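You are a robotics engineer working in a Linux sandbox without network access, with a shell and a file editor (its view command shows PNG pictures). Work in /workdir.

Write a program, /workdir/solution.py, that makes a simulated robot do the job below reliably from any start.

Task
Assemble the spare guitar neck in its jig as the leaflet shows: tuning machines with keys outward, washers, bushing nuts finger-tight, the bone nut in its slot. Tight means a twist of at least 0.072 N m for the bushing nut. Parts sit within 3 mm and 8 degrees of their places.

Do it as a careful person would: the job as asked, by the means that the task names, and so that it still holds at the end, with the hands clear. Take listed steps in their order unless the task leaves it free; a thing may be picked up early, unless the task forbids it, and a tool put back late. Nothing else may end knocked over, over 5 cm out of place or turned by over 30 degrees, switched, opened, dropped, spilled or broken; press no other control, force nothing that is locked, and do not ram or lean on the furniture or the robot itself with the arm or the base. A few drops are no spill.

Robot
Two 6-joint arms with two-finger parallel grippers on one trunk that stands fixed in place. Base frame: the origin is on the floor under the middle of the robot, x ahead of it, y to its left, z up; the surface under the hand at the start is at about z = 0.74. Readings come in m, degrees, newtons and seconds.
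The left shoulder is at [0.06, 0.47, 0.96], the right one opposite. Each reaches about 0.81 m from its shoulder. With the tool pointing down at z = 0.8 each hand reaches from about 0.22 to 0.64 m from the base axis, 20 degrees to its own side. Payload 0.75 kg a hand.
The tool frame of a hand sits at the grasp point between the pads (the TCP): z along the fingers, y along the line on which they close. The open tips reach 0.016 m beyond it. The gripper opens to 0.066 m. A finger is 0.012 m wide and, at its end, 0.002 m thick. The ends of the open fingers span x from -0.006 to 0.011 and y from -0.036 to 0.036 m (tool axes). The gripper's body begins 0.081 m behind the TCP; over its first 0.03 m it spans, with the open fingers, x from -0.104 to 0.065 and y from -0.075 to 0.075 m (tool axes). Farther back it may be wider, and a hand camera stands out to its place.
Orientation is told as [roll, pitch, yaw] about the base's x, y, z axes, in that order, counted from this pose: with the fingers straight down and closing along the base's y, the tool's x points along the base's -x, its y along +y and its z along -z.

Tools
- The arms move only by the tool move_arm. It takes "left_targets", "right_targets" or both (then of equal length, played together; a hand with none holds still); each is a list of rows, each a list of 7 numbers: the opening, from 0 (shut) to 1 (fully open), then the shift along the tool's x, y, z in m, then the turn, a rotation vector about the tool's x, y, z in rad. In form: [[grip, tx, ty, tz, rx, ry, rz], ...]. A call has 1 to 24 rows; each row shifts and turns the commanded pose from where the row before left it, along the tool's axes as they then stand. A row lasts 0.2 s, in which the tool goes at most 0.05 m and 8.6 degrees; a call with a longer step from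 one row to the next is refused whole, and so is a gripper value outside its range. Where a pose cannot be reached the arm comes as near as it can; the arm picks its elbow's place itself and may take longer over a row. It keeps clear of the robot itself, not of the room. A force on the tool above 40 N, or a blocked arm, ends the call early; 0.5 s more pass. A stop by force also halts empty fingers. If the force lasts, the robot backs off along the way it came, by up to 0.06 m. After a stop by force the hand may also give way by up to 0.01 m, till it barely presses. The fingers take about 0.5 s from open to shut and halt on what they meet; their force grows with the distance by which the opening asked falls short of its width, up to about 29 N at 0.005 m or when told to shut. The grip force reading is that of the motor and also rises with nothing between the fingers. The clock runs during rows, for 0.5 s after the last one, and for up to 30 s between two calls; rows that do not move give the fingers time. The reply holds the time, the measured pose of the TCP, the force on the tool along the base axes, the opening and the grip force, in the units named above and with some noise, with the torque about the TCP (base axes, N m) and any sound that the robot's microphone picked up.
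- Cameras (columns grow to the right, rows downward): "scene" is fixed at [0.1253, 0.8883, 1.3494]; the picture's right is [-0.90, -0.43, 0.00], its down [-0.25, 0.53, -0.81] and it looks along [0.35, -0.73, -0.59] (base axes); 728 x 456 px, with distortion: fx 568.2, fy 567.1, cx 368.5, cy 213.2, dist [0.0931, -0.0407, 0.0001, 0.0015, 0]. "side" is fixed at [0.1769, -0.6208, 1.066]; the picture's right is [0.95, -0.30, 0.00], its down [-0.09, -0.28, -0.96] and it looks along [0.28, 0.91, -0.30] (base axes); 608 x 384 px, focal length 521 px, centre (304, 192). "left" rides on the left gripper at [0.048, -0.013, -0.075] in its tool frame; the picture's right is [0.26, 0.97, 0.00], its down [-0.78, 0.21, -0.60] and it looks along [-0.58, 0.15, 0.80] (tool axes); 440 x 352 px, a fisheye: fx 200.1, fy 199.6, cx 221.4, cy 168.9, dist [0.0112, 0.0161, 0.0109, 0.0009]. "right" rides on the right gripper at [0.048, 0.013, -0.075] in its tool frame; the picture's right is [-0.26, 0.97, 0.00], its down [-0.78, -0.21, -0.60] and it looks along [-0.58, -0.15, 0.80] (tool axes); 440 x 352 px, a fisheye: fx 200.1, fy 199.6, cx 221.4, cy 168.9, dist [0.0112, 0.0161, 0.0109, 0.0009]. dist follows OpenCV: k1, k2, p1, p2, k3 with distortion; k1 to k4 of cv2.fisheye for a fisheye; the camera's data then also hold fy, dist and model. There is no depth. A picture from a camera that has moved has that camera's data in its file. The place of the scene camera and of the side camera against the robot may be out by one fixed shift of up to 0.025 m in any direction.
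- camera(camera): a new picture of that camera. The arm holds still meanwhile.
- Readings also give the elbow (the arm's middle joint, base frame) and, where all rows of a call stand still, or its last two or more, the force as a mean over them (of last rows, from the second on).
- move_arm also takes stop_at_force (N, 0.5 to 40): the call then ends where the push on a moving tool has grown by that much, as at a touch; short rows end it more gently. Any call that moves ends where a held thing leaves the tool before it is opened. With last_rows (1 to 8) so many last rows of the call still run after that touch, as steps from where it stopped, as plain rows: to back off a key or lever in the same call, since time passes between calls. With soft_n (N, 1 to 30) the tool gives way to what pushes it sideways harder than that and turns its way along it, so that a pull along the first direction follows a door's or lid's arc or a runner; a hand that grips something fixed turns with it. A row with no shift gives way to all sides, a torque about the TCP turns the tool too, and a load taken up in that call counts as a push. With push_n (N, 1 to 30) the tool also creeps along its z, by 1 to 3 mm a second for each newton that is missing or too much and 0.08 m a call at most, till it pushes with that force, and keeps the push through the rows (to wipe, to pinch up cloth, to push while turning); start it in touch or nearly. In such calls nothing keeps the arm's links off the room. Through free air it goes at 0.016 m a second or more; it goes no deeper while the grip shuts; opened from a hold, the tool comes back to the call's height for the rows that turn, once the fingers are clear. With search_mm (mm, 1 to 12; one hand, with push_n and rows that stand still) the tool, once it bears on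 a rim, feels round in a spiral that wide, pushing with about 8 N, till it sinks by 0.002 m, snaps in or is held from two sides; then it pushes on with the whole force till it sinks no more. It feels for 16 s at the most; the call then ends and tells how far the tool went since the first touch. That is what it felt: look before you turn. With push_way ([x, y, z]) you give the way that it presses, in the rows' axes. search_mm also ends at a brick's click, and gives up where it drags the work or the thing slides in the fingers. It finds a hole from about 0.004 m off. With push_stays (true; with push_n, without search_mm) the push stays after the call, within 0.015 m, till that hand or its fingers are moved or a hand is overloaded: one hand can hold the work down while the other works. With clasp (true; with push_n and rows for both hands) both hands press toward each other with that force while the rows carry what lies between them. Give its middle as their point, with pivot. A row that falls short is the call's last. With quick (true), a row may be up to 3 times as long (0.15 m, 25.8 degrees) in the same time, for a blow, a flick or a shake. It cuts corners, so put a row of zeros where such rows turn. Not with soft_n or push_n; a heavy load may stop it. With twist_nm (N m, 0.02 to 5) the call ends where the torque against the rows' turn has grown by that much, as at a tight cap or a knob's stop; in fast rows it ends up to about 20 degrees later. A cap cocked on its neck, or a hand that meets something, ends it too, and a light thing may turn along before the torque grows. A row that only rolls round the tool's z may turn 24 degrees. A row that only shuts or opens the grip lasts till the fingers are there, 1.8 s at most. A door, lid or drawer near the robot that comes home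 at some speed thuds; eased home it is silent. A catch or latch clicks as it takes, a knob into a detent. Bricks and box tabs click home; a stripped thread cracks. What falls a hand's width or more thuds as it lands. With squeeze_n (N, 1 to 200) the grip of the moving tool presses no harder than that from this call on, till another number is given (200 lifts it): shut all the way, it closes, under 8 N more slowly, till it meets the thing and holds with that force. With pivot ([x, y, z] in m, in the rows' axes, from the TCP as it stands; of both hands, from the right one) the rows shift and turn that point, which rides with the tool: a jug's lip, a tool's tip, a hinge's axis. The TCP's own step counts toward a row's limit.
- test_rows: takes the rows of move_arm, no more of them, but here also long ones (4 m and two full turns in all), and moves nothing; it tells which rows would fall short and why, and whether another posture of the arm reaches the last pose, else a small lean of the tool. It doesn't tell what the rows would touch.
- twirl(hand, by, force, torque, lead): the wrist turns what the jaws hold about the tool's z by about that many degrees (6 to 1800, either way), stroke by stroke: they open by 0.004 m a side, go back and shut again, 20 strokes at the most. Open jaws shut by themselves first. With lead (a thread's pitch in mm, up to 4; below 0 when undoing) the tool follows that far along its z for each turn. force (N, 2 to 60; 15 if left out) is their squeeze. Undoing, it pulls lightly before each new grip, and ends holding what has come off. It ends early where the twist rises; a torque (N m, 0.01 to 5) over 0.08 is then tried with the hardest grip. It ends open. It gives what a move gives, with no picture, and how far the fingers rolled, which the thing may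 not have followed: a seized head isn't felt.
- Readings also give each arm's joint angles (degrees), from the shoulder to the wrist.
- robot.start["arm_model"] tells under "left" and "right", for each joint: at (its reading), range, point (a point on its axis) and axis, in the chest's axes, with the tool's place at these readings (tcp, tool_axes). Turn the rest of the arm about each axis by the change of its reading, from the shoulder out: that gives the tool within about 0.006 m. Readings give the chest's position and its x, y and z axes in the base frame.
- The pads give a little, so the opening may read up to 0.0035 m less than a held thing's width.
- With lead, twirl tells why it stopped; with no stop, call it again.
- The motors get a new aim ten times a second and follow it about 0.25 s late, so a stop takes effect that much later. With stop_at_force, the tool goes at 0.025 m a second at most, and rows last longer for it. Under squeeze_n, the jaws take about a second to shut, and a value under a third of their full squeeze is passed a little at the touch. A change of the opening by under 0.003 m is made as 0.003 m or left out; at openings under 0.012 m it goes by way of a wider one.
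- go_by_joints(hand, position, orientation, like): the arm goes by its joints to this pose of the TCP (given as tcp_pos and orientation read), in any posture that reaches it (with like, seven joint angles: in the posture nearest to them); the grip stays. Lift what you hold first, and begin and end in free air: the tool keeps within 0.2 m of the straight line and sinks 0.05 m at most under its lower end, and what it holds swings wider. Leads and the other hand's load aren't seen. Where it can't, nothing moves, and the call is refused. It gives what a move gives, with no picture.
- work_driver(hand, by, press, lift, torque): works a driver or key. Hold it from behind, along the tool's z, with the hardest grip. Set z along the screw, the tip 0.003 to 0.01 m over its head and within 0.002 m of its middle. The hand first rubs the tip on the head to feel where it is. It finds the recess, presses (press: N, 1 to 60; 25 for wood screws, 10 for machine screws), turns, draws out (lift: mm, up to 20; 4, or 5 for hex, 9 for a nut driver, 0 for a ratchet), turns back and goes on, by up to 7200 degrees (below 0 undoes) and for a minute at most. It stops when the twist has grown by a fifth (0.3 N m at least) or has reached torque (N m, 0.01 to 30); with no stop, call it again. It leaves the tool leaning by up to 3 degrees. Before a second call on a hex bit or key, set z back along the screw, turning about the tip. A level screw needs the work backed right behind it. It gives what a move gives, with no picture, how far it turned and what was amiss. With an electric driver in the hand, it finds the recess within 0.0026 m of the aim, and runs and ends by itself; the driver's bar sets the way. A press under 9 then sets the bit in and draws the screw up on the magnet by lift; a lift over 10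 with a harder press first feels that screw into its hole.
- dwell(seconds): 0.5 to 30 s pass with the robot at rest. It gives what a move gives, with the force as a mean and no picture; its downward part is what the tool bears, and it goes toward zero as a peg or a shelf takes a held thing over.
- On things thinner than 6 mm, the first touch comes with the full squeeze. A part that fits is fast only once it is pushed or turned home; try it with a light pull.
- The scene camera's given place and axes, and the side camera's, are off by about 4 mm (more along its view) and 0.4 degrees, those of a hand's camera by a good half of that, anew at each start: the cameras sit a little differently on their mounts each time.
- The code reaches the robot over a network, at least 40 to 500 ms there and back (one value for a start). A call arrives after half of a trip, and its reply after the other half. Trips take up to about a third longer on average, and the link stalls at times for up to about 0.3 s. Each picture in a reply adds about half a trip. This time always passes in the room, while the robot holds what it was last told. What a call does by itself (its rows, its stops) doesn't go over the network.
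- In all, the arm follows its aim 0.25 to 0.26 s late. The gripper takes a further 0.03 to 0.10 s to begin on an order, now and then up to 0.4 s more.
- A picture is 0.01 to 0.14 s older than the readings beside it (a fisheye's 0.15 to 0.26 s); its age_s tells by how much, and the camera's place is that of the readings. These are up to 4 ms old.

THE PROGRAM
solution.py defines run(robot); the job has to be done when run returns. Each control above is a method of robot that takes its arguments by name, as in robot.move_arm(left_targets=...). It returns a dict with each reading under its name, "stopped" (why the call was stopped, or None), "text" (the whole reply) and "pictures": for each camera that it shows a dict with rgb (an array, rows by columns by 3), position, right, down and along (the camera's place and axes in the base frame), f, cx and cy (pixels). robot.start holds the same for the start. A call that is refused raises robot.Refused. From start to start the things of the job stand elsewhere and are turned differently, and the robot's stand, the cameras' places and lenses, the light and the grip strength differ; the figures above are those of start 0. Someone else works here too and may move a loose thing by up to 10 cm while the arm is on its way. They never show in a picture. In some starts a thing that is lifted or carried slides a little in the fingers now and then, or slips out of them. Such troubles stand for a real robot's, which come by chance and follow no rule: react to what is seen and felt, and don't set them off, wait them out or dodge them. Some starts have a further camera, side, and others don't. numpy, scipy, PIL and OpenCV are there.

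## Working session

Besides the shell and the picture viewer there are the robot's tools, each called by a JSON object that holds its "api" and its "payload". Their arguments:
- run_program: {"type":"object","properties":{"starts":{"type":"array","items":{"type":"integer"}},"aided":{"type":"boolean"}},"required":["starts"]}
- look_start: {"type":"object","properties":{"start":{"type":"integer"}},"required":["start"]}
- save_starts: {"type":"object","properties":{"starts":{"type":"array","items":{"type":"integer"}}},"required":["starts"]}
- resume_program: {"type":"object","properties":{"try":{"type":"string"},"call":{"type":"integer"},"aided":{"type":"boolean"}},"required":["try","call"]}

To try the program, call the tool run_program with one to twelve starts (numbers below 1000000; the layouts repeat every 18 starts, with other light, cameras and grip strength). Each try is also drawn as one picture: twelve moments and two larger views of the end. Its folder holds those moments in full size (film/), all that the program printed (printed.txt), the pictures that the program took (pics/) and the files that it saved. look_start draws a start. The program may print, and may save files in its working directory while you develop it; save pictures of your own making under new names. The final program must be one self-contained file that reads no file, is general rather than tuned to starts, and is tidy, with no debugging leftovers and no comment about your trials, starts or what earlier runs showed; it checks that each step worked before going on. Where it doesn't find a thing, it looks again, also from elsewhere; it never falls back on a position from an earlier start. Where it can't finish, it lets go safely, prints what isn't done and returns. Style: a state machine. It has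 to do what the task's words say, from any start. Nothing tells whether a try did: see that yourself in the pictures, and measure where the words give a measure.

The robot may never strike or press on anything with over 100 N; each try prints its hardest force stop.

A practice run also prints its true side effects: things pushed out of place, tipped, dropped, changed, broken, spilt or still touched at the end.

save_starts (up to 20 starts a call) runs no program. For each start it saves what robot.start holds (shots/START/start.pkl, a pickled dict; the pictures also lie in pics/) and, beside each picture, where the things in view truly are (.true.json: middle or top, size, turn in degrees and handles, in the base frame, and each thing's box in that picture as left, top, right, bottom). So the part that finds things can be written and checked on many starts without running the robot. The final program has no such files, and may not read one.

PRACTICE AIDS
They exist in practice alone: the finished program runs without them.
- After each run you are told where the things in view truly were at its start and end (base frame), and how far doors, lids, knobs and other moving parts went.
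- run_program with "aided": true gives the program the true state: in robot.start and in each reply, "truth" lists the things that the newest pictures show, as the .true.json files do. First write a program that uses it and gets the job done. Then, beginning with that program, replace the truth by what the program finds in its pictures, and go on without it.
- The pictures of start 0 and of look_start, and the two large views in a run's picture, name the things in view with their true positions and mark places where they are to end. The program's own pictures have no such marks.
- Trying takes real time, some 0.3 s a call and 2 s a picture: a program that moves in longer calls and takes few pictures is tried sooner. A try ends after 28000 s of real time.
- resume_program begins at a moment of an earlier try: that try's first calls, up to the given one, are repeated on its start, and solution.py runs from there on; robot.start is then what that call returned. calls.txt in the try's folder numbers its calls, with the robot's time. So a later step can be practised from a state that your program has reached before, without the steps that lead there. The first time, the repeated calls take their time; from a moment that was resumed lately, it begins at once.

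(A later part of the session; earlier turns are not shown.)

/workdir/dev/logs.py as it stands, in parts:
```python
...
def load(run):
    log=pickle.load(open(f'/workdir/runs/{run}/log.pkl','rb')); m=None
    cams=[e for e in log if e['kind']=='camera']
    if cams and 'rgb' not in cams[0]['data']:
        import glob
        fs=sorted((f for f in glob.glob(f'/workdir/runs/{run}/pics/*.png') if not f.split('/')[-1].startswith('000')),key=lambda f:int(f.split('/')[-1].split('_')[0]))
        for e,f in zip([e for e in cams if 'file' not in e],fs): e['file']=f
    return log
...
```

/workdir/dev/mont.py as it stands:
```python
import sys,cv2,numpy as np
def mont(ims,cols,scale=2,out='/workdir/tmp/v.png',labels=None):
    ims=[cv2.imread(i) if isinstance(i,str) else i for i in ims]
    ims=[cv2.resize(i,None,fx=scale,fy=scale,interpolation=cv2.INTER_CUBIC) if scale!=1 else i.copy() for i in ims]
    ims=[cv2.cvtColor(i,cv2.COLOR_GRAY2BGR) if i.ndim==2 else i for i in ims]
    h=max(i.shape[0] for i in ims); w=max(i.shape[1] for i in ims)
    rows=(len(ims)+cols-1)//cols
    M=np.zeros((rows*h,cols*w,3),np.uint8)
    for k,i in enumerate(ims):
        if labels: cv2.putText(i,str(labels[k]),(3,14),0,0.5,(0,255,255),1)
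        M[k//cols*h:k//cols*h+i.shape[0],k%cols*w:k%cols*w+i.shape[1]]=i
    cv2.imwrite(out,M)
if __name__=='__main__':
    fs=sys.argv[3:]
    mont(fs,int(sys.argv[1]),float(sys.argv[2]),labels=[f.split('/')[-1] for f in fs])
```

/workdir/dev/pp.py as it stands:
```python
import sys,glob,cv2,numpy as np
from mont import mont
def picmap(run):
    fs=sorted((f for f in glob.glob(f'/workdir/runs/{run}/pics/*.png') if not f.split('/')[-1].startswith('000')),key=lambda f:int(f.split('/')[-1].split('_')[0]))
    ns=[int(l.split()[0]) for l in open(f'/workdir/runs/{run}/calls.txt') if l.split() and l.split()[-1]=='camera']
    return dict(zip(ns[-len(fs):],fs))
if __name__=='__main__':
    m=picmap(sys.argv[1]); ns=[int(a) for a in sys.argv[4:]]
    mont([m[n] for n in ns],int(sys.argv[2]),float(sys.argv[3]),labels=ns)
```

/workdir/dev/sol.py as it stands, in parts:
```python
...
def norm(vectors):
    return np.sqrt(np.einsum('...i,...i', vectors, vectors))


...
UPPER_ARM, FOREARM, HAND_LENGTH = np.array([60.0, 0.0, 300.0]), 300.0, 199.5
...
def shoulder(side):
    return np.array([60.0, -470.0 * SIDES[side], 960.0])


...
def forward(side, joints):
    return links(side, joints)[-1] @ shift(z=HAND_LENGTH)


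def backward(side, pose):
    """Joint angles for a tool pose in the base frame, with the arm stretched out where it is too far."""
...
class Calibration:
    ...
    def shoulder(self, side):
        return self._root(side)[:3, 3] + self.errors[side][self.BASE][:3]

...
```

```bash
cd /workdir && cat > tmp/n2.py <<'E'
from logs import *
import sys
for run,n in (('062_start372',617),('062_start373',447),('062_start376',587)):
    log=load(run)
    for e in log:
        if e.get('n') in (n,n-6):
            print(run,e['n'],e['kind'],e['clock']); 
            print(np.round(np.array(e['args']['left_targets'])*[1,1000,1000,1000,57.3,57.3,57.3],1))
            print(e.get('text') if e['n']==n else {k:v for k,v in e['reply'].items() if k.startswith('left') and 'joint' not in k})
E
dev/py tmp/n2.py
```

```text
062_start372 611 move_arm 1066.7
[[  0.   -5.    1.1  -9.6   0.4   0.1  -0.1]
 [  0.    6.6  -4.5   9.5   2.3   0.6  -1.3]
 [  0.   -5.5   0.7 -10.4   0.4  -0.   -0.3]
 [  0.   -5.7   0.1  -9.4   0.2  -0.2   0.6]
 [  0.    0.1  -0.1  -0.3   0.1   0.   -0.3]
 [  0.    0.1  -0.1  -0.3   0.1   0.   -0.3]
 [  0.    0.1  -0.1  -0.3   0.1   0.   -0.3]
 [  0.    0.    0.    0.    0.    0.    0. ]]
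{'left_tcp_pos': [0.63, 0.2394, 0.8258], 'left_orientation': [-4.2, -26.0, -85.7], 'left_ft_force': [-20.4, 5.3, -3.8], 'left_wrist_torque': [0.05, -0.15, -0.02], 'left_gripper_width': 0.0451, 'left_gripper_force': 32.4, 'left_elbow': [0.3482, 0.3989, 1.0339]}
062_start372 617 move_arm 1075.1
[[  0.  -11.3 -12.9  -9.9  -0.9  -0.1   1.4]
 [  0.    0.4 -11.6  -0.2  -0.2   0.1   0.2]
 [  0.    0.3 -11.6  -0.3  -0.2   0.1   0.2]
 [  0.    0.3 -11.6  -0.4  -0.2   0.1   0.2]
 [  0.    0.2 -11.6  -0.5  -0.2   0.1   0.2]
 [  0.    0.1 -11.6  -0.5  -0.2   0.1   0.1]
 [  0.    0.1 -11.6  -0.6  -0.2   0.1   0.1]
 [  0.    0.  -11.6  -0.7  -0.2   0.1   0.1]
 [  0.   -0.  -11.6  -0.7  -0.2   0.1   0.1]
 [  0.    2.8 -10.2  -1.4   0.1   0.4  -0.4]
 [  0.   -0.9  -0.5   0.2  -0.1  -0.1   0.2]
 [  0.   -0.9  -0.5   0.2  -0.1  -0.1   0.2]
 [  0.   -0.9  -0.5   0.2  -0.1  -0.1   0.2]
 [  0.    0.    0.    0.    0.    0.    0. ]]
clock: 1075.1
left_tcp_pos: [0.6098, 0.2443, 0.7879]
left_orientation: [-7.6, -24.6, -84.5]
left_ft_force: [-16.6, 5.2, -3.4]
left_wrist_torque: [-0.02, 0.0, -0.05]
left_gripper_width: 0.0435
left_gripper_force: 31.9
left_joint angles: [14.0, 63.3, 0.0, 40.9, 26.4, 76.5, -78.6]
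left_elbow: [0.346, 0.3989, 1.042]
right_tcp_pos: [0.456, -0.0286, 0.8879]
right_orientation: [-0.6, -43.9, 0.6]
right_ft_force: [-0.7, -1.9, -0.9]
right_wrist_torque: [0.03, -0.04, 0.08]
right_gripper_width: 0.0658
right_gripper_force: 0.0
right_joint angles: [59.7, 39.6, 0.0, 74.3, -49.1, 52.5, 85.7]
right_elbow: [0.1791, -0.265, 1.1529]
left joints allow a turn about the tool's z of: [90.0, -250.0]
chest position: [0.0002, 0.0, 0.9602]
chest axes: [[1.0, 0.0, -0.0001], [0.0, 1.0, -0.0001], [0.0001, 0.0001, 1.0]]
stops so far: 1, the hardest at 40 N
stopped in row 3 (left hand): the force on the tool passed its limit at 40 N (the readings are from after the stop); the commanded pose is now the measured one
062_start373 441 move_arm 796.1
[[ 0.  -7.2 -2.2 -8.6 -0.1 -0.   0.8]
 [ 0.  -2.2  0.5 -9.8 -0.1  0.  -0.1]
 [ 0.  -2.3  0.6 -9.9 -0.1  0.  -0.1]
 [ 0.  -0.7 -0.3 -4.4  0.1  0.   0.1]
 [ 0.  -0.5  0.3 -1.8 -0.1  0.  -0.1]
 [ 0.  -0.5  0.3 -1.8 -0.1  0.  -0.1]
 [ 0.  -0.5  0.3 -1.8 -0.1  0.  -0.1]
 [ 0.   0.   0.   0.   0.   0.   0. ]]
{'left_tcp_pos': [0.5756, 0.1339, 0.8049], 'left_orientation': [2.4, -11.1, -93.8], 'left_ft_force': [20.5, -12.2, -17.6], 'left_wrist_torque': [-0.09, -0.1, -0.03], 'left_gripper_width': 0.0451, 'left_gripper_force': 24.8, 'left_elbow': [0.3139, 0.322, 1.0458]}
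062_start373 447 move_arm 806.0
[[  0.    9.9 -22.6  25.4   2.8   1.6  -0.5]
 [  0.   -1.7 -11.1  -3.2  -0.1  -0.    0.2]
 [  0.   -1.8 -11.1  -3.3  -0.1  -0.    0.3]
 [  0.   -1.9 -11.1  -3.3  -0.1  -0.1   0. ]
 [  0.   -1.7 -10.9  -3.4  -0.2   0.    0.1]
 [  0.   -1.9 -11.   -3.4  -0.1  -0.    0.1]
 [  0.   -1.9 -11.   -3.5  -0.1  -0.    0.1]
 [  0.   -1.9 -10.9  -3.5  -0.1  -0.    0.1]
 [  0.   -2.  -10.9  -3.6  -0.1  -0.    0.1]
 [  0.   -0.3  -9.5  -3.5   0.2   0.1   0.4]
 [  0.   -0.6  -0.5  -0.   -0.1  -0.   -0.1]
 [  0.   -0.6  -0.5  -0.   -0.1  -0.   -0.1]
 [  0.   -0.6  -0.5  -0.   -0.1  -0.   -0.1]
 [  0.    0.    0.    0.    0.    0.    0. ]]
clock: 806.0
left_tcp_pos: [0.5709, 0.1337, 0.7995]
left_orientation: [1.8, -10.7, -93.8]
left_ft_force: [-17.4, 9.6, -2.4]
left_wrist_torque: [-0.06, -0.05, -0.04]
left_gripper_width: 0.044
left_gripper_force: 23.1
left_joint angles: [30.5, 62.2, 0.0, 37.6, 9.1, 73.9, -65.2]
left_elbow: [0.313, 0.3211, 1.047]
right_tcp_pos: [0.4057, -0.132, 0.8843]
right_orientation: [-3.1, -43.3, 3.5]
right_ft_force: [-0.9, -2.7, -1.0]
right_wrist_torque: [0.06, -0.04, 0.09]
right_gripper_width: 0.0659
right_gripper_force: 0.0
right_joint angles: [58.5, 21.5, 0.0, 107.2, -59.3, 43.4, 98.5]
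right_elbow: [0.1461, -0.329, 1.217]
left joints allow a turn about the tool's z of: [110.0, -240.0]
chest position: [0.0003, 0.0, 0.96]
chest axes: [[1.0, 0.0, -0.0001], [0.0, 1.0, 0.0], [0.0001, 0.0, 1.0]]
stops so far: 1, the hardest at 40 N
stopped in row 2 (left hand): the force on the tool passed its limit at 40 N (the readings are from after the stop); the commanded pose is now the measured one
062_start376 581 move_arm 962.6
[[ 0.  -6.8 -2.7 -7.6  0.3 -0.1  0.4]
 [ 0.  -3.5 -0.2 -9.7  0.2  0.   0. ]
 [ 0.  -3.4 -0.2 -9.7  0.2  0.   0. ]
 [ 0.  -1.2 -0.6 -4.3  0.3  0.1  0.2]
 [ 0.  -0.7  0.1 -1.8 -0.1 -0.  -0.1]
 [ 0.  -0.7  0.1 -1.8 -0.1 -0.  -0.1]
 [ 0.  -0.7  0.1 -1.8 -0.1 -0.  -0.1]
 [ 0.   0.   0.   0.   0.   0.   0. ]]
{'left_tcp_pos': [0.5818, 0.1335, 0.8459], 'left_orientation': [1.7, -16.2, -90.4], 'left_ft_force': [9.5, -4.3, -6.8], 'left_wrist_torque': [0.0, 0.07, -0.07], 'left_gripper_width': 0.0458, 'left_gripper_force': 19.9, 'left_elbow': [0.3139, 0.3318, 1.061]}
062_start376 587 move_arm 972.1
[[  0.    0.2 -12.3  -2.5   0.2   0.3   0.3]
 [  0.   -0.  -11.6   0.1   0.1   0.2  -0.1]
 [  0.   -0.1 -11.7   0.1   0.1   0.2   0. ]
 [  0.   -0.1 -11.7   0.1   0.1   0.2  -0.6]
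 [  0.    0.4 -11.5   0.1   0.    0.3   0. ]
 [  0.    0.1 -11.7   0.1   0.1   0.2  -0. ]
 [  0.    0.1 -11.7   0.1   0.1   0.2  -0. ]
 [  0.    0.  -11.7   0.1   0.1   0.2  -0. ]
 [  0.    0.  -11.8   0.1   0.1   0.2  -0. ]
 [  0.    1.6 -10.1   0.    0.4   0.3   0.3]
 [  0.   -0.5  -0.5   0.   -0.1  -0.   -0.1]
 [  0.   -0.5  -0.5   0.   -0.1  -0.   -0.1]
 [  0.   -0.5  -0.5   0.   -0.1  -0.   -0.1]
 [  0.    0.    0.    0.    0.    0.    0. ]]
clock: 972.1
left_tcp_pos: [0.5592, 0.1381, 0.8089]
left_orientation: [-1.6, -14.2, -89.4]
left_ft_force: [-14.6, 7.3, -3.2]
left_wrist_torque: [-0.04, -0.07, 0.06]
left_gripper_width: 0.0458
left_gripper_force: 20.3
left_joint angles: [29.3, 57.8, 0.0, 45.1, 13.8, 71.8, -64.0]
left_elbow: [0.309, 0.3301, 1.0689]
right_tcp_pos: [0.4038, -0.1378, 0.8815]
right_orientation: [-1.8, -41.6, 1.3]
right_ft_force: [-1.5, -3.6, -0.3]
right_wrist_torque: [0.11, 0.0, 0.03]
right_gripper_width: 0.0659
right_gripper_force: 0.2
right_joint angles: [57.8, 20.9, 0.0, 107.9, -57.1, 42.8, 97.9]
right_elbow: [0.147, -0.3319, 1.219]
left joints allow a turn about the tool's z of: [110.0, -240.0]
chest position: [0.0001, 0.0001, 0.96]
chest axes: [[1.0, 0.0, -0.0001], [0.0, 1.0, 0.0], [0.0001, 0.0, 1.0]]
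stops so far: 1, the hardest at 40 N
stopped in row 3 (left hand): the force on the tool passed its limit at 40 N (the readings are from after the stop); the commanded pose is now the measured one
```

```bash
cd /workdir && grep -n -i -B1 -A14 "def rest_body\|class Rest\|REST_TOP =" src/b_kit.py | head -70; grep -n camera runs/062_start373/calls.txt | sed -n 1,1000p | awk '{split($1,a,":"); if (a[2]>434 && a[2]<448) print}' ; dev/py dev/pp.py 062_start373 3 1.0 436 438 440 442 444 446
```

```text
11-BOARD_TOP, PEG_SHOULDER, PEDESTAL = 7.7, 16.0, 15.3
12:REST_TOP = 22.0
13-HEAD_THICKNESS = 12.8
14-NECK_SEATED = shift(z=31.0)
15-SLOT, SLOT_FLOOR, LIP_TOP, FRETBOARD_TOP = (95.0, 100.3), 18.7, 21.9, 23.5
16-
17-
18-def pocket_pose(post):
19-    return upright(*post, POCKET_FLOOR, 0 if post[0] > 0 else 180)
20-
21-
22-def rectangle(x0, x1, y0, y1):
23-    return np.array([[x0, y0], [x1, y0], [x1, y1], [x0, y1]], float)
24-
25-
26-def circle(radius, count=12):
436:436 785.1 s camera
437:437 785.5 s camera
440:440 793.7 s camera
442:442 796.3 s camera
443:443 796.7 s camera
446:446 804.8 s cameraTraceback (most recent call last):
  File "/workdir/dev/pp.py", line 9, in <module>
    mont([m[n] for n in ns],int(sys.argv[2]),float(sys.argv[3]),labels=ns)
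          ~^^^
KeyError: 438
```

View /workdir/tmp/v.png

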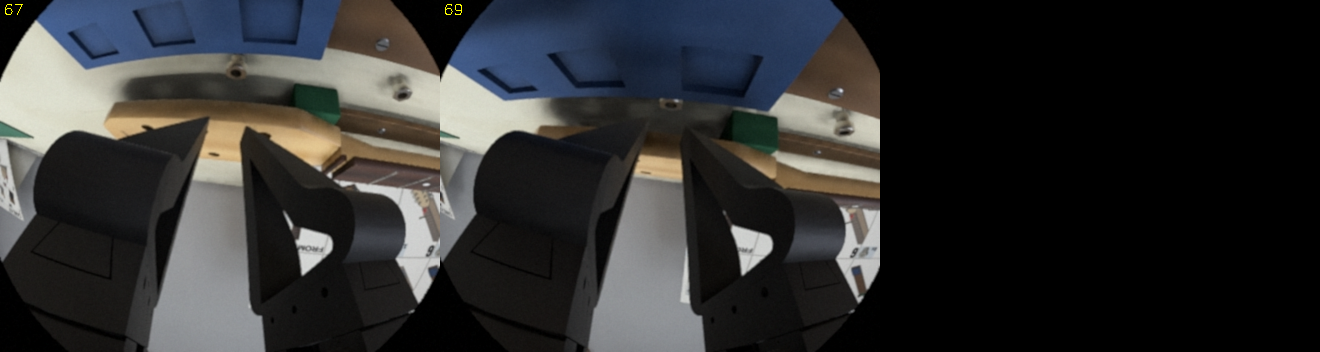

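```bash
cd /workdir && dev/py dev/pp.py 062_start373 3 1.0 436 437 440 442 443 446; grep -n -i "rest" src/b_kit.py | head -20
```

```text
12:REST_TOP = 22.0
109:def make_rest():
110:    return Body([Prism(rectangle(-33, 33, 60, 87), 0, REST_TOP, 'felt'),
111:                 Prism(rectangle(-33, 33, 510, 540), 0, REST_TOP, 'felt'),
```

View /workdir/tmp/v.png

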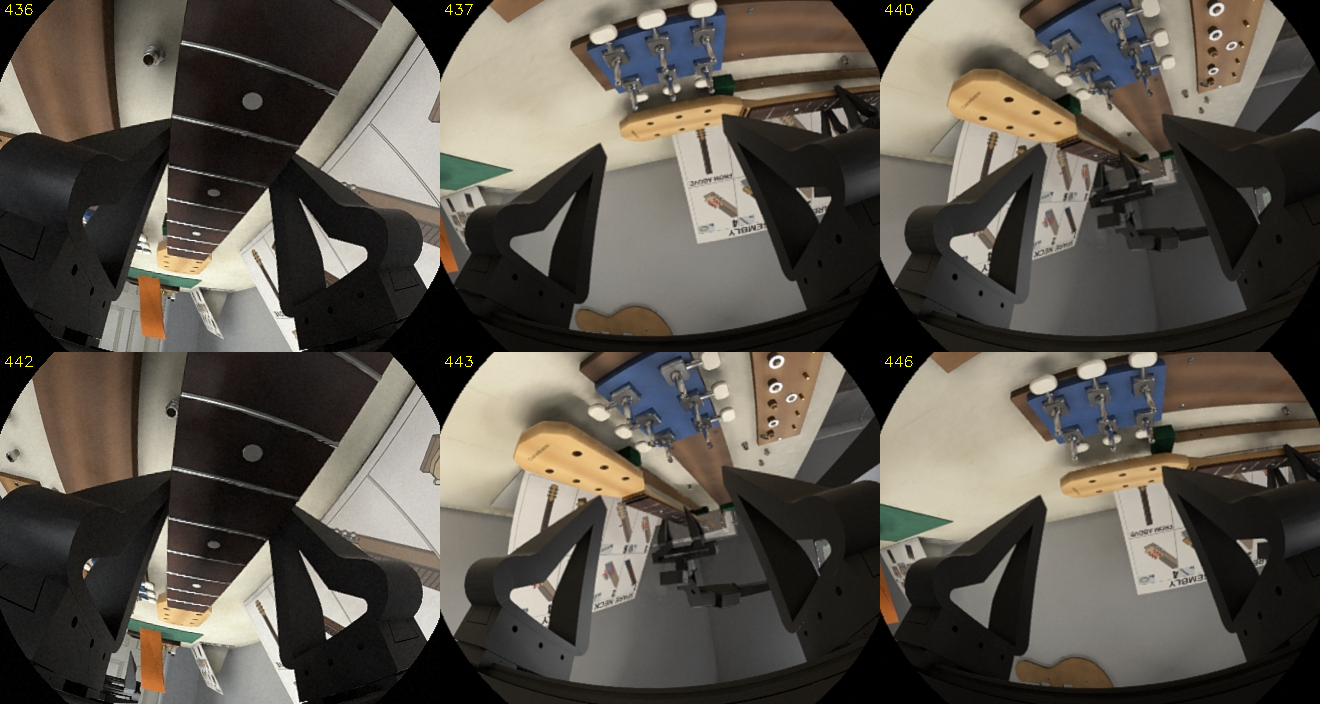

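```bash
cd /workdir && cat > tmp/n3.py <<'E'
from logs import *
import sys,glob
for run in sorted(glob.glob('/workdir/runs/062_start*')):
    run=run.split('/')[-1]; log=load(run); print(run); k=0; last=None
    for e in log:
        if 'n' in e and e['kind']=='move_arm' and e.get('side')=='left' and e['tag']=='neck' and 0.038<e['reply']['left_gripper_width']<0.05:
            r=e['reply']; j=np.degrees(e['joints']); c=np.degrees(backward('left',e['command'])); T=e['pose']
            if T[0,3]>60 or (last is not None and last>60):
                print('  ',e['n'],'tcp',T[:3,3].round(0),'j23',j[1:3].round(1),'lag',(j-c).round(1),'ways',e['ways'][1:3],'F',r['left_ft_force'],'|F|=%.0f'%norm(r['left_ft_force']),'STOP' if r['stopped'] else '')
            last=T[0,3]; k+=1
        if k>5: break
E
dev/py tmp/n3.py
```

```text
062_start361
   457 tcp [117. 264.  42.] j23 [64.5 38.8] lag [-0.4  0.7  0.8  0.3  0.  -0.3] ways [ 1. -1.] F [-18.3, 4.3, 1.5] |F|=19 
   458 tcp [115. 266.  49.] j23 [64.  38.4] lag [-0.4  3.6  0.8  0.6  0.5  0. ] ways [-1. -1.] F [-0.7, -0.9, -8.9] |F|=9 
   464 tcp [115. 264.  87.] j23 [59.9 39.1] lag [ 0.3  3.6  1.1  0.7  0.2 -0.1] ways [-1. -1.] F [3.7, -0.4, -11.0] |F|=12 
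   470 tcp [ -1. 264.  99.] j23 [34.8 84.4] lag [ 0.4  3.   0.1  0.7  0.5 -0.3] ways [-1.  1.] F [10.5, -3.5, -9.3] |F|=14 
062_start364
   427 tcp [116. 265.  41.] j23 [64.7 38.7] lag [-0.3  0.6  1.1  0.3 -0.2 -0.4] ways [ 1. -1.] F [-17.6, 3.9, 1.1] |F|=18 
   428 tcp [117. 265.  50.] j23 [63.7 38.8] lag [-0.3  3.1  1.2  0.6 -0.5  0.5] ways [-1. -1.] F [23.9, -5.6, -10.2] |F|=27 
   434 tcp [115. 266.  87.] j23 [60.2 38.5] lag [ 0.4  3.1  1.7  0.1 -0.3  0.5] ways [-1. -1.] F [-1.9, 0.9, -9.4] |F|=10 
   440 tcp [ -2. 265.  97.] j23 [34.4 85.9] lag [0.4 2.9 0.4 0.4 0.  0. ] ways [-1.  1.] F [12.3, -2.4, -9.0] |F|=15 
062_start365
   462 tcp [117. 261.  40.] j23 [56.6 52.5] lag [-0.2  0.6  0.9  0.2 -0.  -0.3] ways [ 1. -1.] F [-9.7, 4.3, 1.7] |F|=11 
   463 tcp [116. 262.  48.] j23 [55.9 52.1] lag [-0.2  3.2  1.1  0.2  0.   0.3] ways [-1. -1.] F [3.5, -3.2, -9.8] |F|=11 
   469 tcp [116. 262.  88.] j23 [52.3 51.4] lag [ 0.3  3.1  1.4 -0.  -0.1  0.3] ways [-1. -1.] F [6.3, -3.8, -9.6] |F|=12 
   475 tcp [ -1. 262.  96.] j23 [32.8 86.3] lag [ 0.3  2.9  0.2 -0.   0.3  0.5] ways [-1.  1.] F [10.3, -7.6, -9.1] |F|=16 
062_start366
   347 tcp [117. 266.  42.] j23 [66.1 37.3] lag [-0.2  0.7  0.8 -0.  -0.   0. ] ways [ 1. -1.] F [-16.3, 4.9, 2.3] |F|=17 
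   348 tcp [116. 267.  50.] j23 [65.5 36.6] lag [-0.3  3.7  0.5  1.1  0.4 -0.1] ways [-1. -1.] F [7.5, -3.1, -10.1] |F|=13 
   354 tcp [117. 267.  92.] j23 [61.6 36.2] lag [ 0.4  3.   1.7  0.6 -0.5  0.4] ways [-1. -1.] F [11.6, -3.8, -9.8] |F|=16 
   361 tcp [ -2. 267.  97.] j23 [34.9 86.2] lag [ 0.3  2.9  0.5  0.7 -0.  -0.3] ways [-1.  1.] F [10.2, -3.1, -9.5] |F|=14 
062_start368
   458 tcp [118. 265.  41.] j23 [63.5 40.2] lag [-0.1  1.   0.2  0.3  0.5 -0.2] ways [ 1. -1.] F [5.4, -1.6, 6.4] |F|=9 
   459 tcp [118. 266.  48.] j23 [63.1 39.6] lag [-0.1  3.8  0.9  0.2  0.2  0.1] ways [-1. -1.] F [6.1, -3.6, -10.3] |F|=13 
   465 tcp [117. 269.  91.] j23 [59.  39.2] lag [-0.2  3.3  1.1  0.4  0.2  0.3] ways [-1. -1.] F [-1.2, 0.4, -10.1] |F|=10 
   471 tcp [ -1. 267.  97.] j23 [35.4 82.9] lag [0.4 3.  0.3 0.3 0.4 0.5] ways [-1.  1.] F [10.8, -6.6, -9.2] |F|=16 
062_start369
   557 tcp [116. 265.  41.] j23 [64.7 38.5] lag [-0.2  0.8  0.5  0.4  0.2 -0.4] ways [ 1. -1.] F [-9.8, 1.0, 2.1] |F|=10 
   558 tcp [117. 266.  56.] j23 [63.5 38. ] lag [-0.2  2.9  0.5  0.4  0.6  0.1] ways [-1. -1.] F [-9.5, 2.7, -6.4] |F|=12 
   564 tcp [114. 265.  96.] j23 [60.9 35.4] lag [0.3 4.  0.3 0.3 0.7 0.2] ways [-1. -1.] F [1.3, -0.4, -10.7] |F|=11 
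   570 tcp [ -0. 263. 109.] j23 [33.2 85. ] lag [ 0.2  3.   0.1  0.7  0.3 -0.3] ways [-1.  1.] F [13.5, -3.1, -8.5] |F|=16 
062_start371
   395 tcp [116. 266.  41.] j23 [67.7 34.1] lag [-0.3  0.5  1.1  0.5 -0.2  0.1] ways [ 1. -1.] F [-15.0, 2.5, 2.0] |F|=15 
   396 tcp [117. 267.  52.] j23 [66.5 34.4] lag [-0.3  3.   1.4  0.3 -0.4  0.4] ways [-1.  0.] F [8.4, -2.9, -9.9] |F|=13 
   402 tcp [116. 266.  86.] j23 [64.8 31.2] lag [0.2 3.9 0.3 0.6 0.3 0.3] ways [-1. -1.] F [11.6, -1.8, -9.7] |F|=15 
   409 tcp [ -2. 267.  97.] j23 [35.6 85.2] lag [ 0.2  2.7  0.6  0.8 -0.2 -0.3] ways [-1.  1.] F [13.3, -3.0, -10.1] |F|=17 
062_start372
   604 tcp [116. 266.  40.] j23 [64.4 40.7] lag [-0.2  0.4  1.5  0.1 -0.5  0.2] ways [ 1. -1.] F [6.1, -1.2, 2.8] |F|=7 
   605 tcp [112. 267.  45.] j23 [63.4 41.6] lag [-0.2  3.2  1.   0.6 -0.   0.6] ways [-1.  1.] F [8.9, -2.5, -10.3] |F|=14 
   611 tcp [114. 266.  87.] j23 [64.7 31. ] lag [-0.4  1.6  0.6  0.9  0.3 -0.2] ways [ 1. -1.] F [-20.4, 5.3, -3.8] |F|=21 
062_start373
   434 tcp [117. 262.  39.] j23 [64.3 37.5] lag [-0.2  1.   0.4  0.1  0.2 -0.3] ways [ 1. -1.] F [11.6, -7.7, 5.1] |F|=15 
   435 tcp [117. 263.  51.] j23 [63.3 37.3] lag [-0.2  3.2  1.2  0.3 -0.1  0.6] ways [-1. -1.] F [15.4, -8.8, -9.8] |F|=20 
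   441 tcp [110. 266.  64.] j23 [62.4 36.4] lag [0.4 5.6 1.3 0.1 0.1 0.5] ways [-1. -1.] F [20.5, -12.2, -17.6] |F|=30 
   481 tcp [115. 263.  41.] j23 [63.3 39.3] lag [-0.3  0.6  1.2  0.1 -0.2 -0.4] ways [ 1. -1.] F [-15.8, 8.3, 1.2] |F|=18 
   482 tcp [117. 263.  52.] j23 [62.6 38.5] lag [-0.3  3.4  1.   0.3 -0.4  0.5] ways [-1. -1.] F [16.5, -9.7, -9.7] |F|=21 
   488 tcp [115. 263.  92.] j23 [60.5 35. ] lag [0.3 3.3 1.2 0.3 0.3 0.2] ways [-1. -1.] F [-2.0, 0.9, -10.9] |F|=11 
062_start374
   356 tcp [116. 268.  41.] j23 [66.3 37.5] lag [-0.1  1.   0.2  0.3  0.5 -0.2] ways [ 1. -1.] F [-2.5, 0.7, 3.1] |F|=4 
   357 tcp [112. 268.  43.] j23 [66.1 37.4] lag [-0.1  4.   0.1  0.6  0.4  0.6] ways [-1.  1.] F [11.9, -3.3, -11.6] |F|=17 
   363 tcp [114. 270.  85.] j23 [63.  35.3] lag [-0.3  3.3  1.6  0.6 -0.1  0.6] ways [-1. -1.] F [4.3, -0.7, -10.3] |F|=11 
   370 tcp [ -0. 269.  97.] j23 [35.6 85.5] lag [ 0.3  2.9  0.2  0.9  0.1 -0.4] ways [-1.  1.] F [12.6, -2.2, -9.1] |F|=16 
062_start376
   498 tcp [117. 263.  40.] j23 [63.4 39.2] lag [-0.2  0.9  0.4  0.2  0.4 -0.3] ways [ 1. -1.] F [-8.5, 4.6, 1.3] |F|=10 
   499 tcp [117. 263.  49.] j23 [62.9 38.3] lag [-0.2  3.5  0.7  0.3  0.2  0.3] ways [-1. -1.] F [21.3, -12.3, -9.5] |F|=26 
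   505 tcp [117. 266.  87.] j23 [59.8 37. ] lag [-0.1  3.6  0.6  0.4  0.5  0.1] ways [-1. -1.] F [1.5, 0.3, -10.0] |F|=10 
   511 tcp [ -2. 263.  96.] j23 [36.  80.5] lag [0.1 3.  0.4 0.4 0.3 0.1] ways [-1.  1.] F [11.3, -8.0, -9.2] |F|=17 
062_start377
   335 tcp [117. 265.  42.] j23 [64.5 39.4] lag [-0.3  0.9  0.4  0.3  0.4 -0.5] ways [ 1. -1.] F [-17.4, 3.7, 1.4] |F|=18 
   336 tcp [115. 267.  47.] j23 [64.  39.2] lag [-0.3  3.6  0.9  0.8  0.2  0.1] ways [-1. -1.] F [12.1, -1.4, -9.6] |F|=16 
   342 tcp [115. 266.  90.] j23 [61.1 36.7] lag [0.5 3.5 0.6 0.5 0.7 0.2] ways [-1. -1.] F [-2.0, 1.3, -9.1] |F|=9 
   348 tcp [ -1. 265.  99.] j23 [34.2 86.2] lag [ 0.3  2.9  0.3  0.8  0.  -0.3] ways [-1.  1.] F [13.0, -2.5, -8.8] |F|=16 
```

```bash
cd /workdir && sed -n 60,150p src/a_geometry.py; cat > tmp/n4.py <<'E'
from logs import *
def r(j3):
    T=forward('left',np.radians([0,60,j3,0,70,0])); return norm(T[:3,3]-HAND_LENGTH*T[:3,2]-shoulder('left'))
for j in (20,25,31,35,38,42,46,50,60,85): print(j,round(r(j),1),round((r(j+.5)-r(j-.5))*57.3))
print(HAND_LENGTH)
E
dev/py tmp/n4.py
```

```text
    return result


def step_between(start, end):
    """The step with which nudge takes start to end."""
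    return np.r_[end[:3, 3] - start[:3, 3], Rotation.from_matrix(end[:3, :3] @ start[:3, :3].T).as_rotvec()]


def heading(pose):
    return np.degrees(np.arctan2(pose[1, 0], pose[0, 0]))


def tilt_of(pose):
    return np.degrees(np.arccos(np.clip(pose[2, 2], -1, 1)))


def wrap(degrees, period=360.0):
    return (degrees + period / 2) % period - period / 2


def upright(x, y, z, yaw=0.0):
    return shift(x, y, z) @ turn(Z, yaw)


def pointing(yaw, lean):
    """A tool that points down and, by lean degrees, toward yaw. The fingers close across that way."""
    return turn(Z, yaw) @ turn(Y, 180 - lean)


def norm(vectors):
    return np.sqrt(np.einsum('...i,...i', vectors, vectors))


# ---------------------------------------------------------------- pictures

def sample(image, pixels, interpolation):
    flat = np.asarray(pixels, np.float32).reshape(-1, 2)
    padded = np.resize(flat, (-(-len(flat) // 512), 512, 2))
    values = cv2.remap(image, padded, None, interpolation, borderMode=cv2.BORDER_REPLICATE)
    return values.reshape(-1, 3)[:len(flat)].reshape(np.shape(pixels)[:-1] + (3,))


class Picture:
    """One picture with its lens and the pose of its camera."""

    def __init__(self, data):
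        self.image = np.asarray(data['rgb'], np.float32)
        self.focal = np.array([data['f'], data.get('fy', data['f'])])
        self.centre = np.array([data['cx'], data['cy']]) - 0.5
        self.fisheye = data.get('model') == 'fisheye'
        self.distortion = [float(term) for term in data.get('dist', [0] * 5)]
        self.pose = shift(*1000 * np.array(data['position']))
        self.pose[:3, :3] = Rotation.from_matrix(np.array([data['right'], data['down'], data['along']]).T).as_matrix()
        rows, columns = np.indices(self.image.shape[:2])
        self.clear = np.hypot(columns - self.centre[0], rows - self.centre[1]) < (
            1.11 * self.focal[0] if self.fisheye else np.inf)
        self.gain = self._gain()

    @property
    def eye(self):
        return self.pose[:3, 3]

    def _gain(self):
        """Logarithm of the exposure and colour cast, read off the pale table."""
        pixels = self.image[::3, ::3].reshape(-1, 3)
        logs = np.log(pixels + 8)
        warmth, light = logs[:, 0] - logs[:, 2], logs.mean(1)
        pale = (light > np.percentile(light, 60)) & (warmth > -0.1) & (warmth < 0.42) & (pixels.max(1) < 250)
        if pale.sum() < 100:
            return np.zeros(3)
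        pale &= (warmth >= np.percentile(warmth[pale], 30)) & (light >= np.percentile(light[pale], 30))
        return np.median(logs[pale], 0) - COLOURS['table']

    def _bend(self, angle):
        k, square = self.distortion, angle * angle
        return 1 + square * (k[0] + square * (k[1] + square * (k[2] + square * k[3])))

    def _pixels(self, x, y, z):
        if self.fisheye:
            radius = np.sqrt(x * x + y * y) + 1e-9
            angle = np.arctan2(radius, z)
            scale = angle * self._bend(angle) / radius
        else:
            x, y = (np.clip(value / np.maximum(z, 1e-6), -1, 1) for value in (x, y))
            scale = 1 + (x * x + y * y) * (self.distortion[0] + (x * x + y * y) * self.distortion[1])
        return np.stack([value * scale * float(focal) + float(centre)
                         for value, focal, centre in zip((x, y), self.focal, self.centre)], -1)

    def project(self, points, pose=None):
        return self._pixels(*np.moveaxis(carry(inverse(self.pose if pose is None else pose), points), -1, 0))

20 604.2 -23
25 601.6 -36
31 597.0 -52
35 593.0 -62
38 589.6 -70
42 584.3 -80
46 578.4 -90
50 571.7 -100
60 552.1 -125
85 484.9 -182
199.5
```

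```bash
cd /workdir && cat src/c_hand.py | sed -n 95,292p; grep -n -A32 "def look(self" src/f_shop.py
```

```text
    depths = np.r_[0:16:2, 16:100:5]
    points = [finger_point(sign, opening, depths, front, outer) * share
              + finger_point(sign, opening, depths, not front, outer) * (1 - share)
              for sign in (-1, 1) for outer in (True, False) for front, share in ((True, 1), (True, 0.5), (False, 1))]
    lens = 13 * SIDES[side]
    for x, y, z in (((20, 30), (-opening / 2 - 32, opening / 2 + 32), (-60, -30)), ((-25, 25), (-75, 75), (-125, -81)),
                    ((-104, -55), (-24, 24), (-125, -81)), ((33, 65), (lens - 17, lens + 17), (-105, -70))):
        ticks = [np.linspace(low, high, int((high - low) / 9) + 2) for low, high in (x, y, z)]
        box = np.stack(np.meshgrid(*ticks), -1).reshape(-1, 3)
        points.append(box[((box == box.min(0)) | (box == box.max(0))).any(1)])
    points = np.concatenate(points)
    return points, np.clip((TIP_Z - points[:, 2]) / 12, 0, 6)


# ---------------------------------------------------------------- where the hands truly are

class Calibration:
    """Kalman filter for the errors of both arms and for the poses of the things that are tracked.

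    Each arm has offsets and sag at its joints, a shifted base, a shifted camera and a small local error, which
    fades as the arm goes away from where it last took a picture.
    """

    OFFSET, SAG, BASE, MOUNT, LOCAL = (slice(6 * index, 6 * index + 6) for index in range(5))
    SPREAD = np.r_[np.radians([0.4, 0.7, 0.7, 1.2, 2.5, 3.5]), np.radians([1e-3, 0.05, 0.1, 0.5, 0.5, 0.5]),
                   6, 3, 3, np.radians([0.3, 0.3, 0.3]), 2.5, 2.5, 2.5, np.radians([0.25, 0.25, 0.25]),
                   0.35, 0.35, 0.35, np.radians([0.09, 0.09, 0.09])]

    def __init__(self, start, bodies):
        self.bodies, self.base = bodies, shift(z=-TABLE_HEIGHT)
        self.errors = {side: np.zeros(30) for side in SIDES}
        self.rows = {'left': slice(0, 30), 'right': slice(30, 60)}
        self.last_look = {side: np.zeros(6) for side in SIDES}
        self.loads = {side: 0.0 for side in SIDES}
        self.mounts = {side: inverse(read_pose(start, side)) @ Picture(start['pictures'][side]).pose for side in SIDES}
        self.covariance = np.diag(np.r_[self.SPREAD, self.SPREAD, np.zeros(6 * len(bodies))] ** 2)

    def set_origin(self, origin):
        """Make a pose that is roughly known in the base frame the origin of the world."""
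        self.base = inverse(origin)
        for axis, spread in ((0, 30), (1, 30), (2, 5), (5, np.radians(5))):
            common = np.zeros(len(self.covariance))
            for side in SIDES:
                step = spread * np.eye(6)[axis]
                common[self.rows[side]][self.BASE] = step + np.r_[np.cross(step[3:], self._root(side)[:3, 3]), 0, 0, 0]
            self.covariance += np.outer(common, common)

    def loosen(self, body, spread):
        """Forget what was learnt of a body's pose; it is now known to this spread in mm and degrees."""
        rows = 60 + 6 * self.bodies.index(body) + np.arange(6)
        self.covariance[rows], self.covariance[:, rows] = 0, 0
        self.covariance[rows, rows] = np.r_[spread[:3], np.radians(spread[3:])] ** 2

    def shoulder(self, side):
        return self._root(side)[:3, 3] + self.errors[side][self.BASE][:3]

    def _root(self, side):
        return self.base @ shift(*shoulder(side))

    def _stand(self, side, errors):
        return nudge(self._root(side), errors[self.BASE]) @ shift(*-shoulder(side))

    def to_base(self, side):
        return inverse(self._stand(side, self.errors[side]))

    def torques(self, side, joints):
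        return weight_torques(side, joints, self.loads[side])

    def _fading(self, side, joints):
        return np.exp(-norm(joints - self.last_look[side]) / 0.6)

    def tool(self, side, joints, errors=None, torques=None):
        """True pose of the tool when the joints read thus."""
        errors = self.errors[side] if errors is None else errors
        torques = self.torques(side, joints) if torques is None else torques
        true_joints = joints + errors[self.OFFSET] + errors[self.SAG] * torques
        return nudge(self._stand(side, errors) @ forward(side, true_joints),
                     errors[self.LOCAL] * self._fading(side, joints))

    def joints(self, side, pose, exact=True):
        """What the joints read when the tool truly has this pose."""
        errors, to_base = self.errors[side], self.to_base(side)
        joints = backward(side, to_base @ pose) - errors[self.OFFSET]
        if exact:
            sag = errors[self.SAG] * self.torques(side, joints)
            local = errors[self.LOCAL] * self._fading(side, joints - sag)
            joints = backward(side, to_base @ nudge(pose, -local)) - errors[self.OFFSET] - sag
        return joints

    def mount(self, side, errors=None):
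        return nudge(self.mounts[side], (self.errors[side] if errors is None else errors)[self.MOUNT])

    def camera(self, side, joints, errors=None, torques=None):
        return self.tool(side, joints, errors, torques) @ self.mount(side, errors)

    def _camera_jacobian(self, side, joints):
        torques = self.torques(side, joints)
        now = self.camera(side, joints, None, torques)
        jacobian = np.zeros((6, len(self.covariance)))
        for index, step in enumerate(np.diag(1e-3 * self.SPREAD)):
            moved = self.camera(side, joints, self.errors[side] + step, torques)
            jacobian[:, self.rows[side].start + index] = step_between(now, moved) / step[index]
        return jacobian

    def _correct(self, change):
        for side in SIDES:
            self.errors[side] = self.errors[side] + change[self.rows[side]]

    def _sharpen(self, jacobian, information):
        across = self.covariance @ jacobian.T
        gain = np.linalg.solve(np.eye(len(jacobian)) + information @ jacobian @ across, information)
        self.covariance = self.covariance - across @ gain @ across.T
        self.covariance = (self.covariance + self.covariance.T) / 2

    def _arrive(self, side, joints):
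        """Let the local error fade on the way to a new picture."""
        rows = np.arange(len(self.covariance))[self.rows[side]][self.LOCAL]
        fading = 0.97 * self._fading(side, joints)
        self.errors[side][self.LOCAL] *= fading
        self.covariance[rows] *= fading
        self.covariance[:, rows] *= fading
        self.covariance[rows, rows] += (1 - fading ** 2) * self.SPREAD[self.LOCAL] ** 2
        self.last_look[side] = joints

    def absorb_points(self, picture, points, pixels, spread):
        """Learn from points of the world that a hand's picture shows at these pixels."""
        side, joints = picture.side, picture.joints
        self._arrive(side, joints)
        camera = self._camera_jacobian(side, joints)
        picture.pose = self.camera(side, joints)
        slopes = np.concatenate([picture.gradient(points, axis) for axis in np.eye(2)])
        levers = np.tile(points - picture.eye, (2, 1))
        jacobian = -np.c_[slopes, np.cross(levers, slopes)] @ camera
        self._sharpen(jacobian, np.eye(len(jacobian)) / spread ** 2)
        self._correct(self.covariance @ jacobian.T @ (pixels - picture.project(points)).T.ravel() / spread ** 2)
        picture.pose = self.camera(side, joints)

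    def absorb_edges(self, picture, bodies):
        """Learn from the edges of these bodies in a hand's picture. Returns how many fit and were due, by body."""
        side, joints = picture.side, picture.joints
        self._arrive(side, joints)
        identity = np.eye(len(self.covariance))
        jacobian = np.concatenate([self._camera_jacobian(side, joints)]
                                  + [identity[60 + 6 * self.bodies.index(body):][:6] for body in bodies])
        covariance = jacobian @ self.covariance @ jacobian.T + 1e-12 * np.eye(len(jacobian))
        picture.pose, starts = self.camera(side, joints), [body.pose for body in bodies]
        steps, information, fits = align(picture, bodies, covariance)
        fitting, due = np.sum(fits, 0)
        if fitting < max(25, 0.35 * due):
            for body, start in zip(bodies, starts):
                body.pose = start
            picture.pose = self.camera(side, joints)
            return {}
        gain = self.covariance @ jacobian.T @ np.linalg.inv(covariance)
        self._correct(gain @ steps)
        for _ in range(2):
            self._correct(gain[:, :6] @ step_between(self.camera(side, joints), picture.pose))
        self._sharpen(jacobian, information / 4)
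        return dict(zip(bodies, fits))

    def absorb_fingers(self, side, views):
        """Learn how the camera sits against the fingers from pictures of them."""
        mount, prior = self.mount(side), np.diag(self.SPREAD[self.MOUNT] ** -2.0)
        steps = np.zeros(6)
        for reach in (12, 8, 5, 3, 2, 2):
            pose, rows, found = nudge(mount, steps), [], []
            for picture in views:
                points, ways = finger_outline(picture.opening)
                pixels = picture.project(points, pose)
                along = picture.project(points + 0.1 * ways, pose) - pixels
                normals = along[:, ::-1] * [-1, 1] / norm(along)[:, None]
                across = np.arange(-reach - 1, reach + 1.01, 0.25)
                light = picture.read(pixels[:, None] + across[:, None] * normals[:, None]).mean(2)
                slope = (light[:, :-6] - light[:, 6:]) * (light[:, 6:] < 110)
                best = slope[:, 1:-1].argmax(1) + 1
                sharp = slope.max(1) > 30
                gradient = picture.gradient(points, normals, pose)
                rows.append(-np.c_[gradient, np.cross(points - pose[:3, 3], gradient)][sharp])
                found.append((across[3] + 0.25 * summit(slope, best))[sharp])
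            rows, found, change = np.concatenate(rows), np.concatenate(found), np.zeros(6)
            for scale in np.geomspace(reach, reach / 5, 6):
                weights = 1 / (1 + ((found - rows @ change) / scale) ** 2) ** 2 / scale ** 2
                information = rows.T @ (rows * weights[:, None])
                change = np.linalg.solve(information + prior, rows.T @ (weights * found) - prior @ steps)
            steps = steps + change
        if (np.abs(found - rows @ change) < 0.5).sum() < 25 * len(views):
            return False
        jacobian = np.eye(len(self.covariance))[self.rows[side]][self.MOUNT]
        across = self.covariance @ jacobian.T
        self._correct(across @ np.linalg.solve(jacobian @ across, steps))
        self._sharpen(jacobian, information / (2 * len(views)))
        return True


def read_pose(reply, side):
    pose = shift(*1000 * np.array(reply[side + '_tcp_pos']))
    pose[:3, :3] = Rotation.from_euler('xyz', reply[side + '_orientation'], degrees=True).as_matrix() @ DOWN[:3, :3]
    return pose
23:    def look(self, arm):
24-        """A picture from an arm's camera, which also tells where that arm truly is."""
25-        picture = arm.picture()
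26-        picture.fits = self.calibration.absorb_edges(picture, self.located)
27-        return picture
28-
29-    def take(self, arm):
30-        """Send the other arm out of this one's way."""
31-        for other in self.arms:
32-            home = self.calibration.base @ shift(300, -380 * SIDES[other.side], 930) @ pointing(20 * SIDES[other.side], 0)
33-            if other is not arm and norm(other.pose[:3, 3] - home[:3, 3]) > 40:
34-                other.travel(home)
35-        return arm
36-
37-    def supports(self):
38-        """What a small part may lie on."""
39-        return [self.jig, self.board, self.rest] + [self.neck] * self.neck_seated
40-
41-    def nearer_arm(self, point):
42-        return min(self.arms, key=lambda arm: norm(point - self.calibration.shoulder(arm.side)))
43-
44-    def known(self, kind):
45-        return [part for part in self.parts if isinstance(part, kind)]
46-
47-    def missing(self, kind):
48-        return kind.COUNT - len(self.known(kind))
49-
50-    def loose(self, kind):
51-        return [part for part in self.known(kind) if part.post is None]
52-
53-    def open_posts(self, kind):
54-        return [post for post in POSTS if all(part.post != post for part in self.known(kind))]
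55-
```

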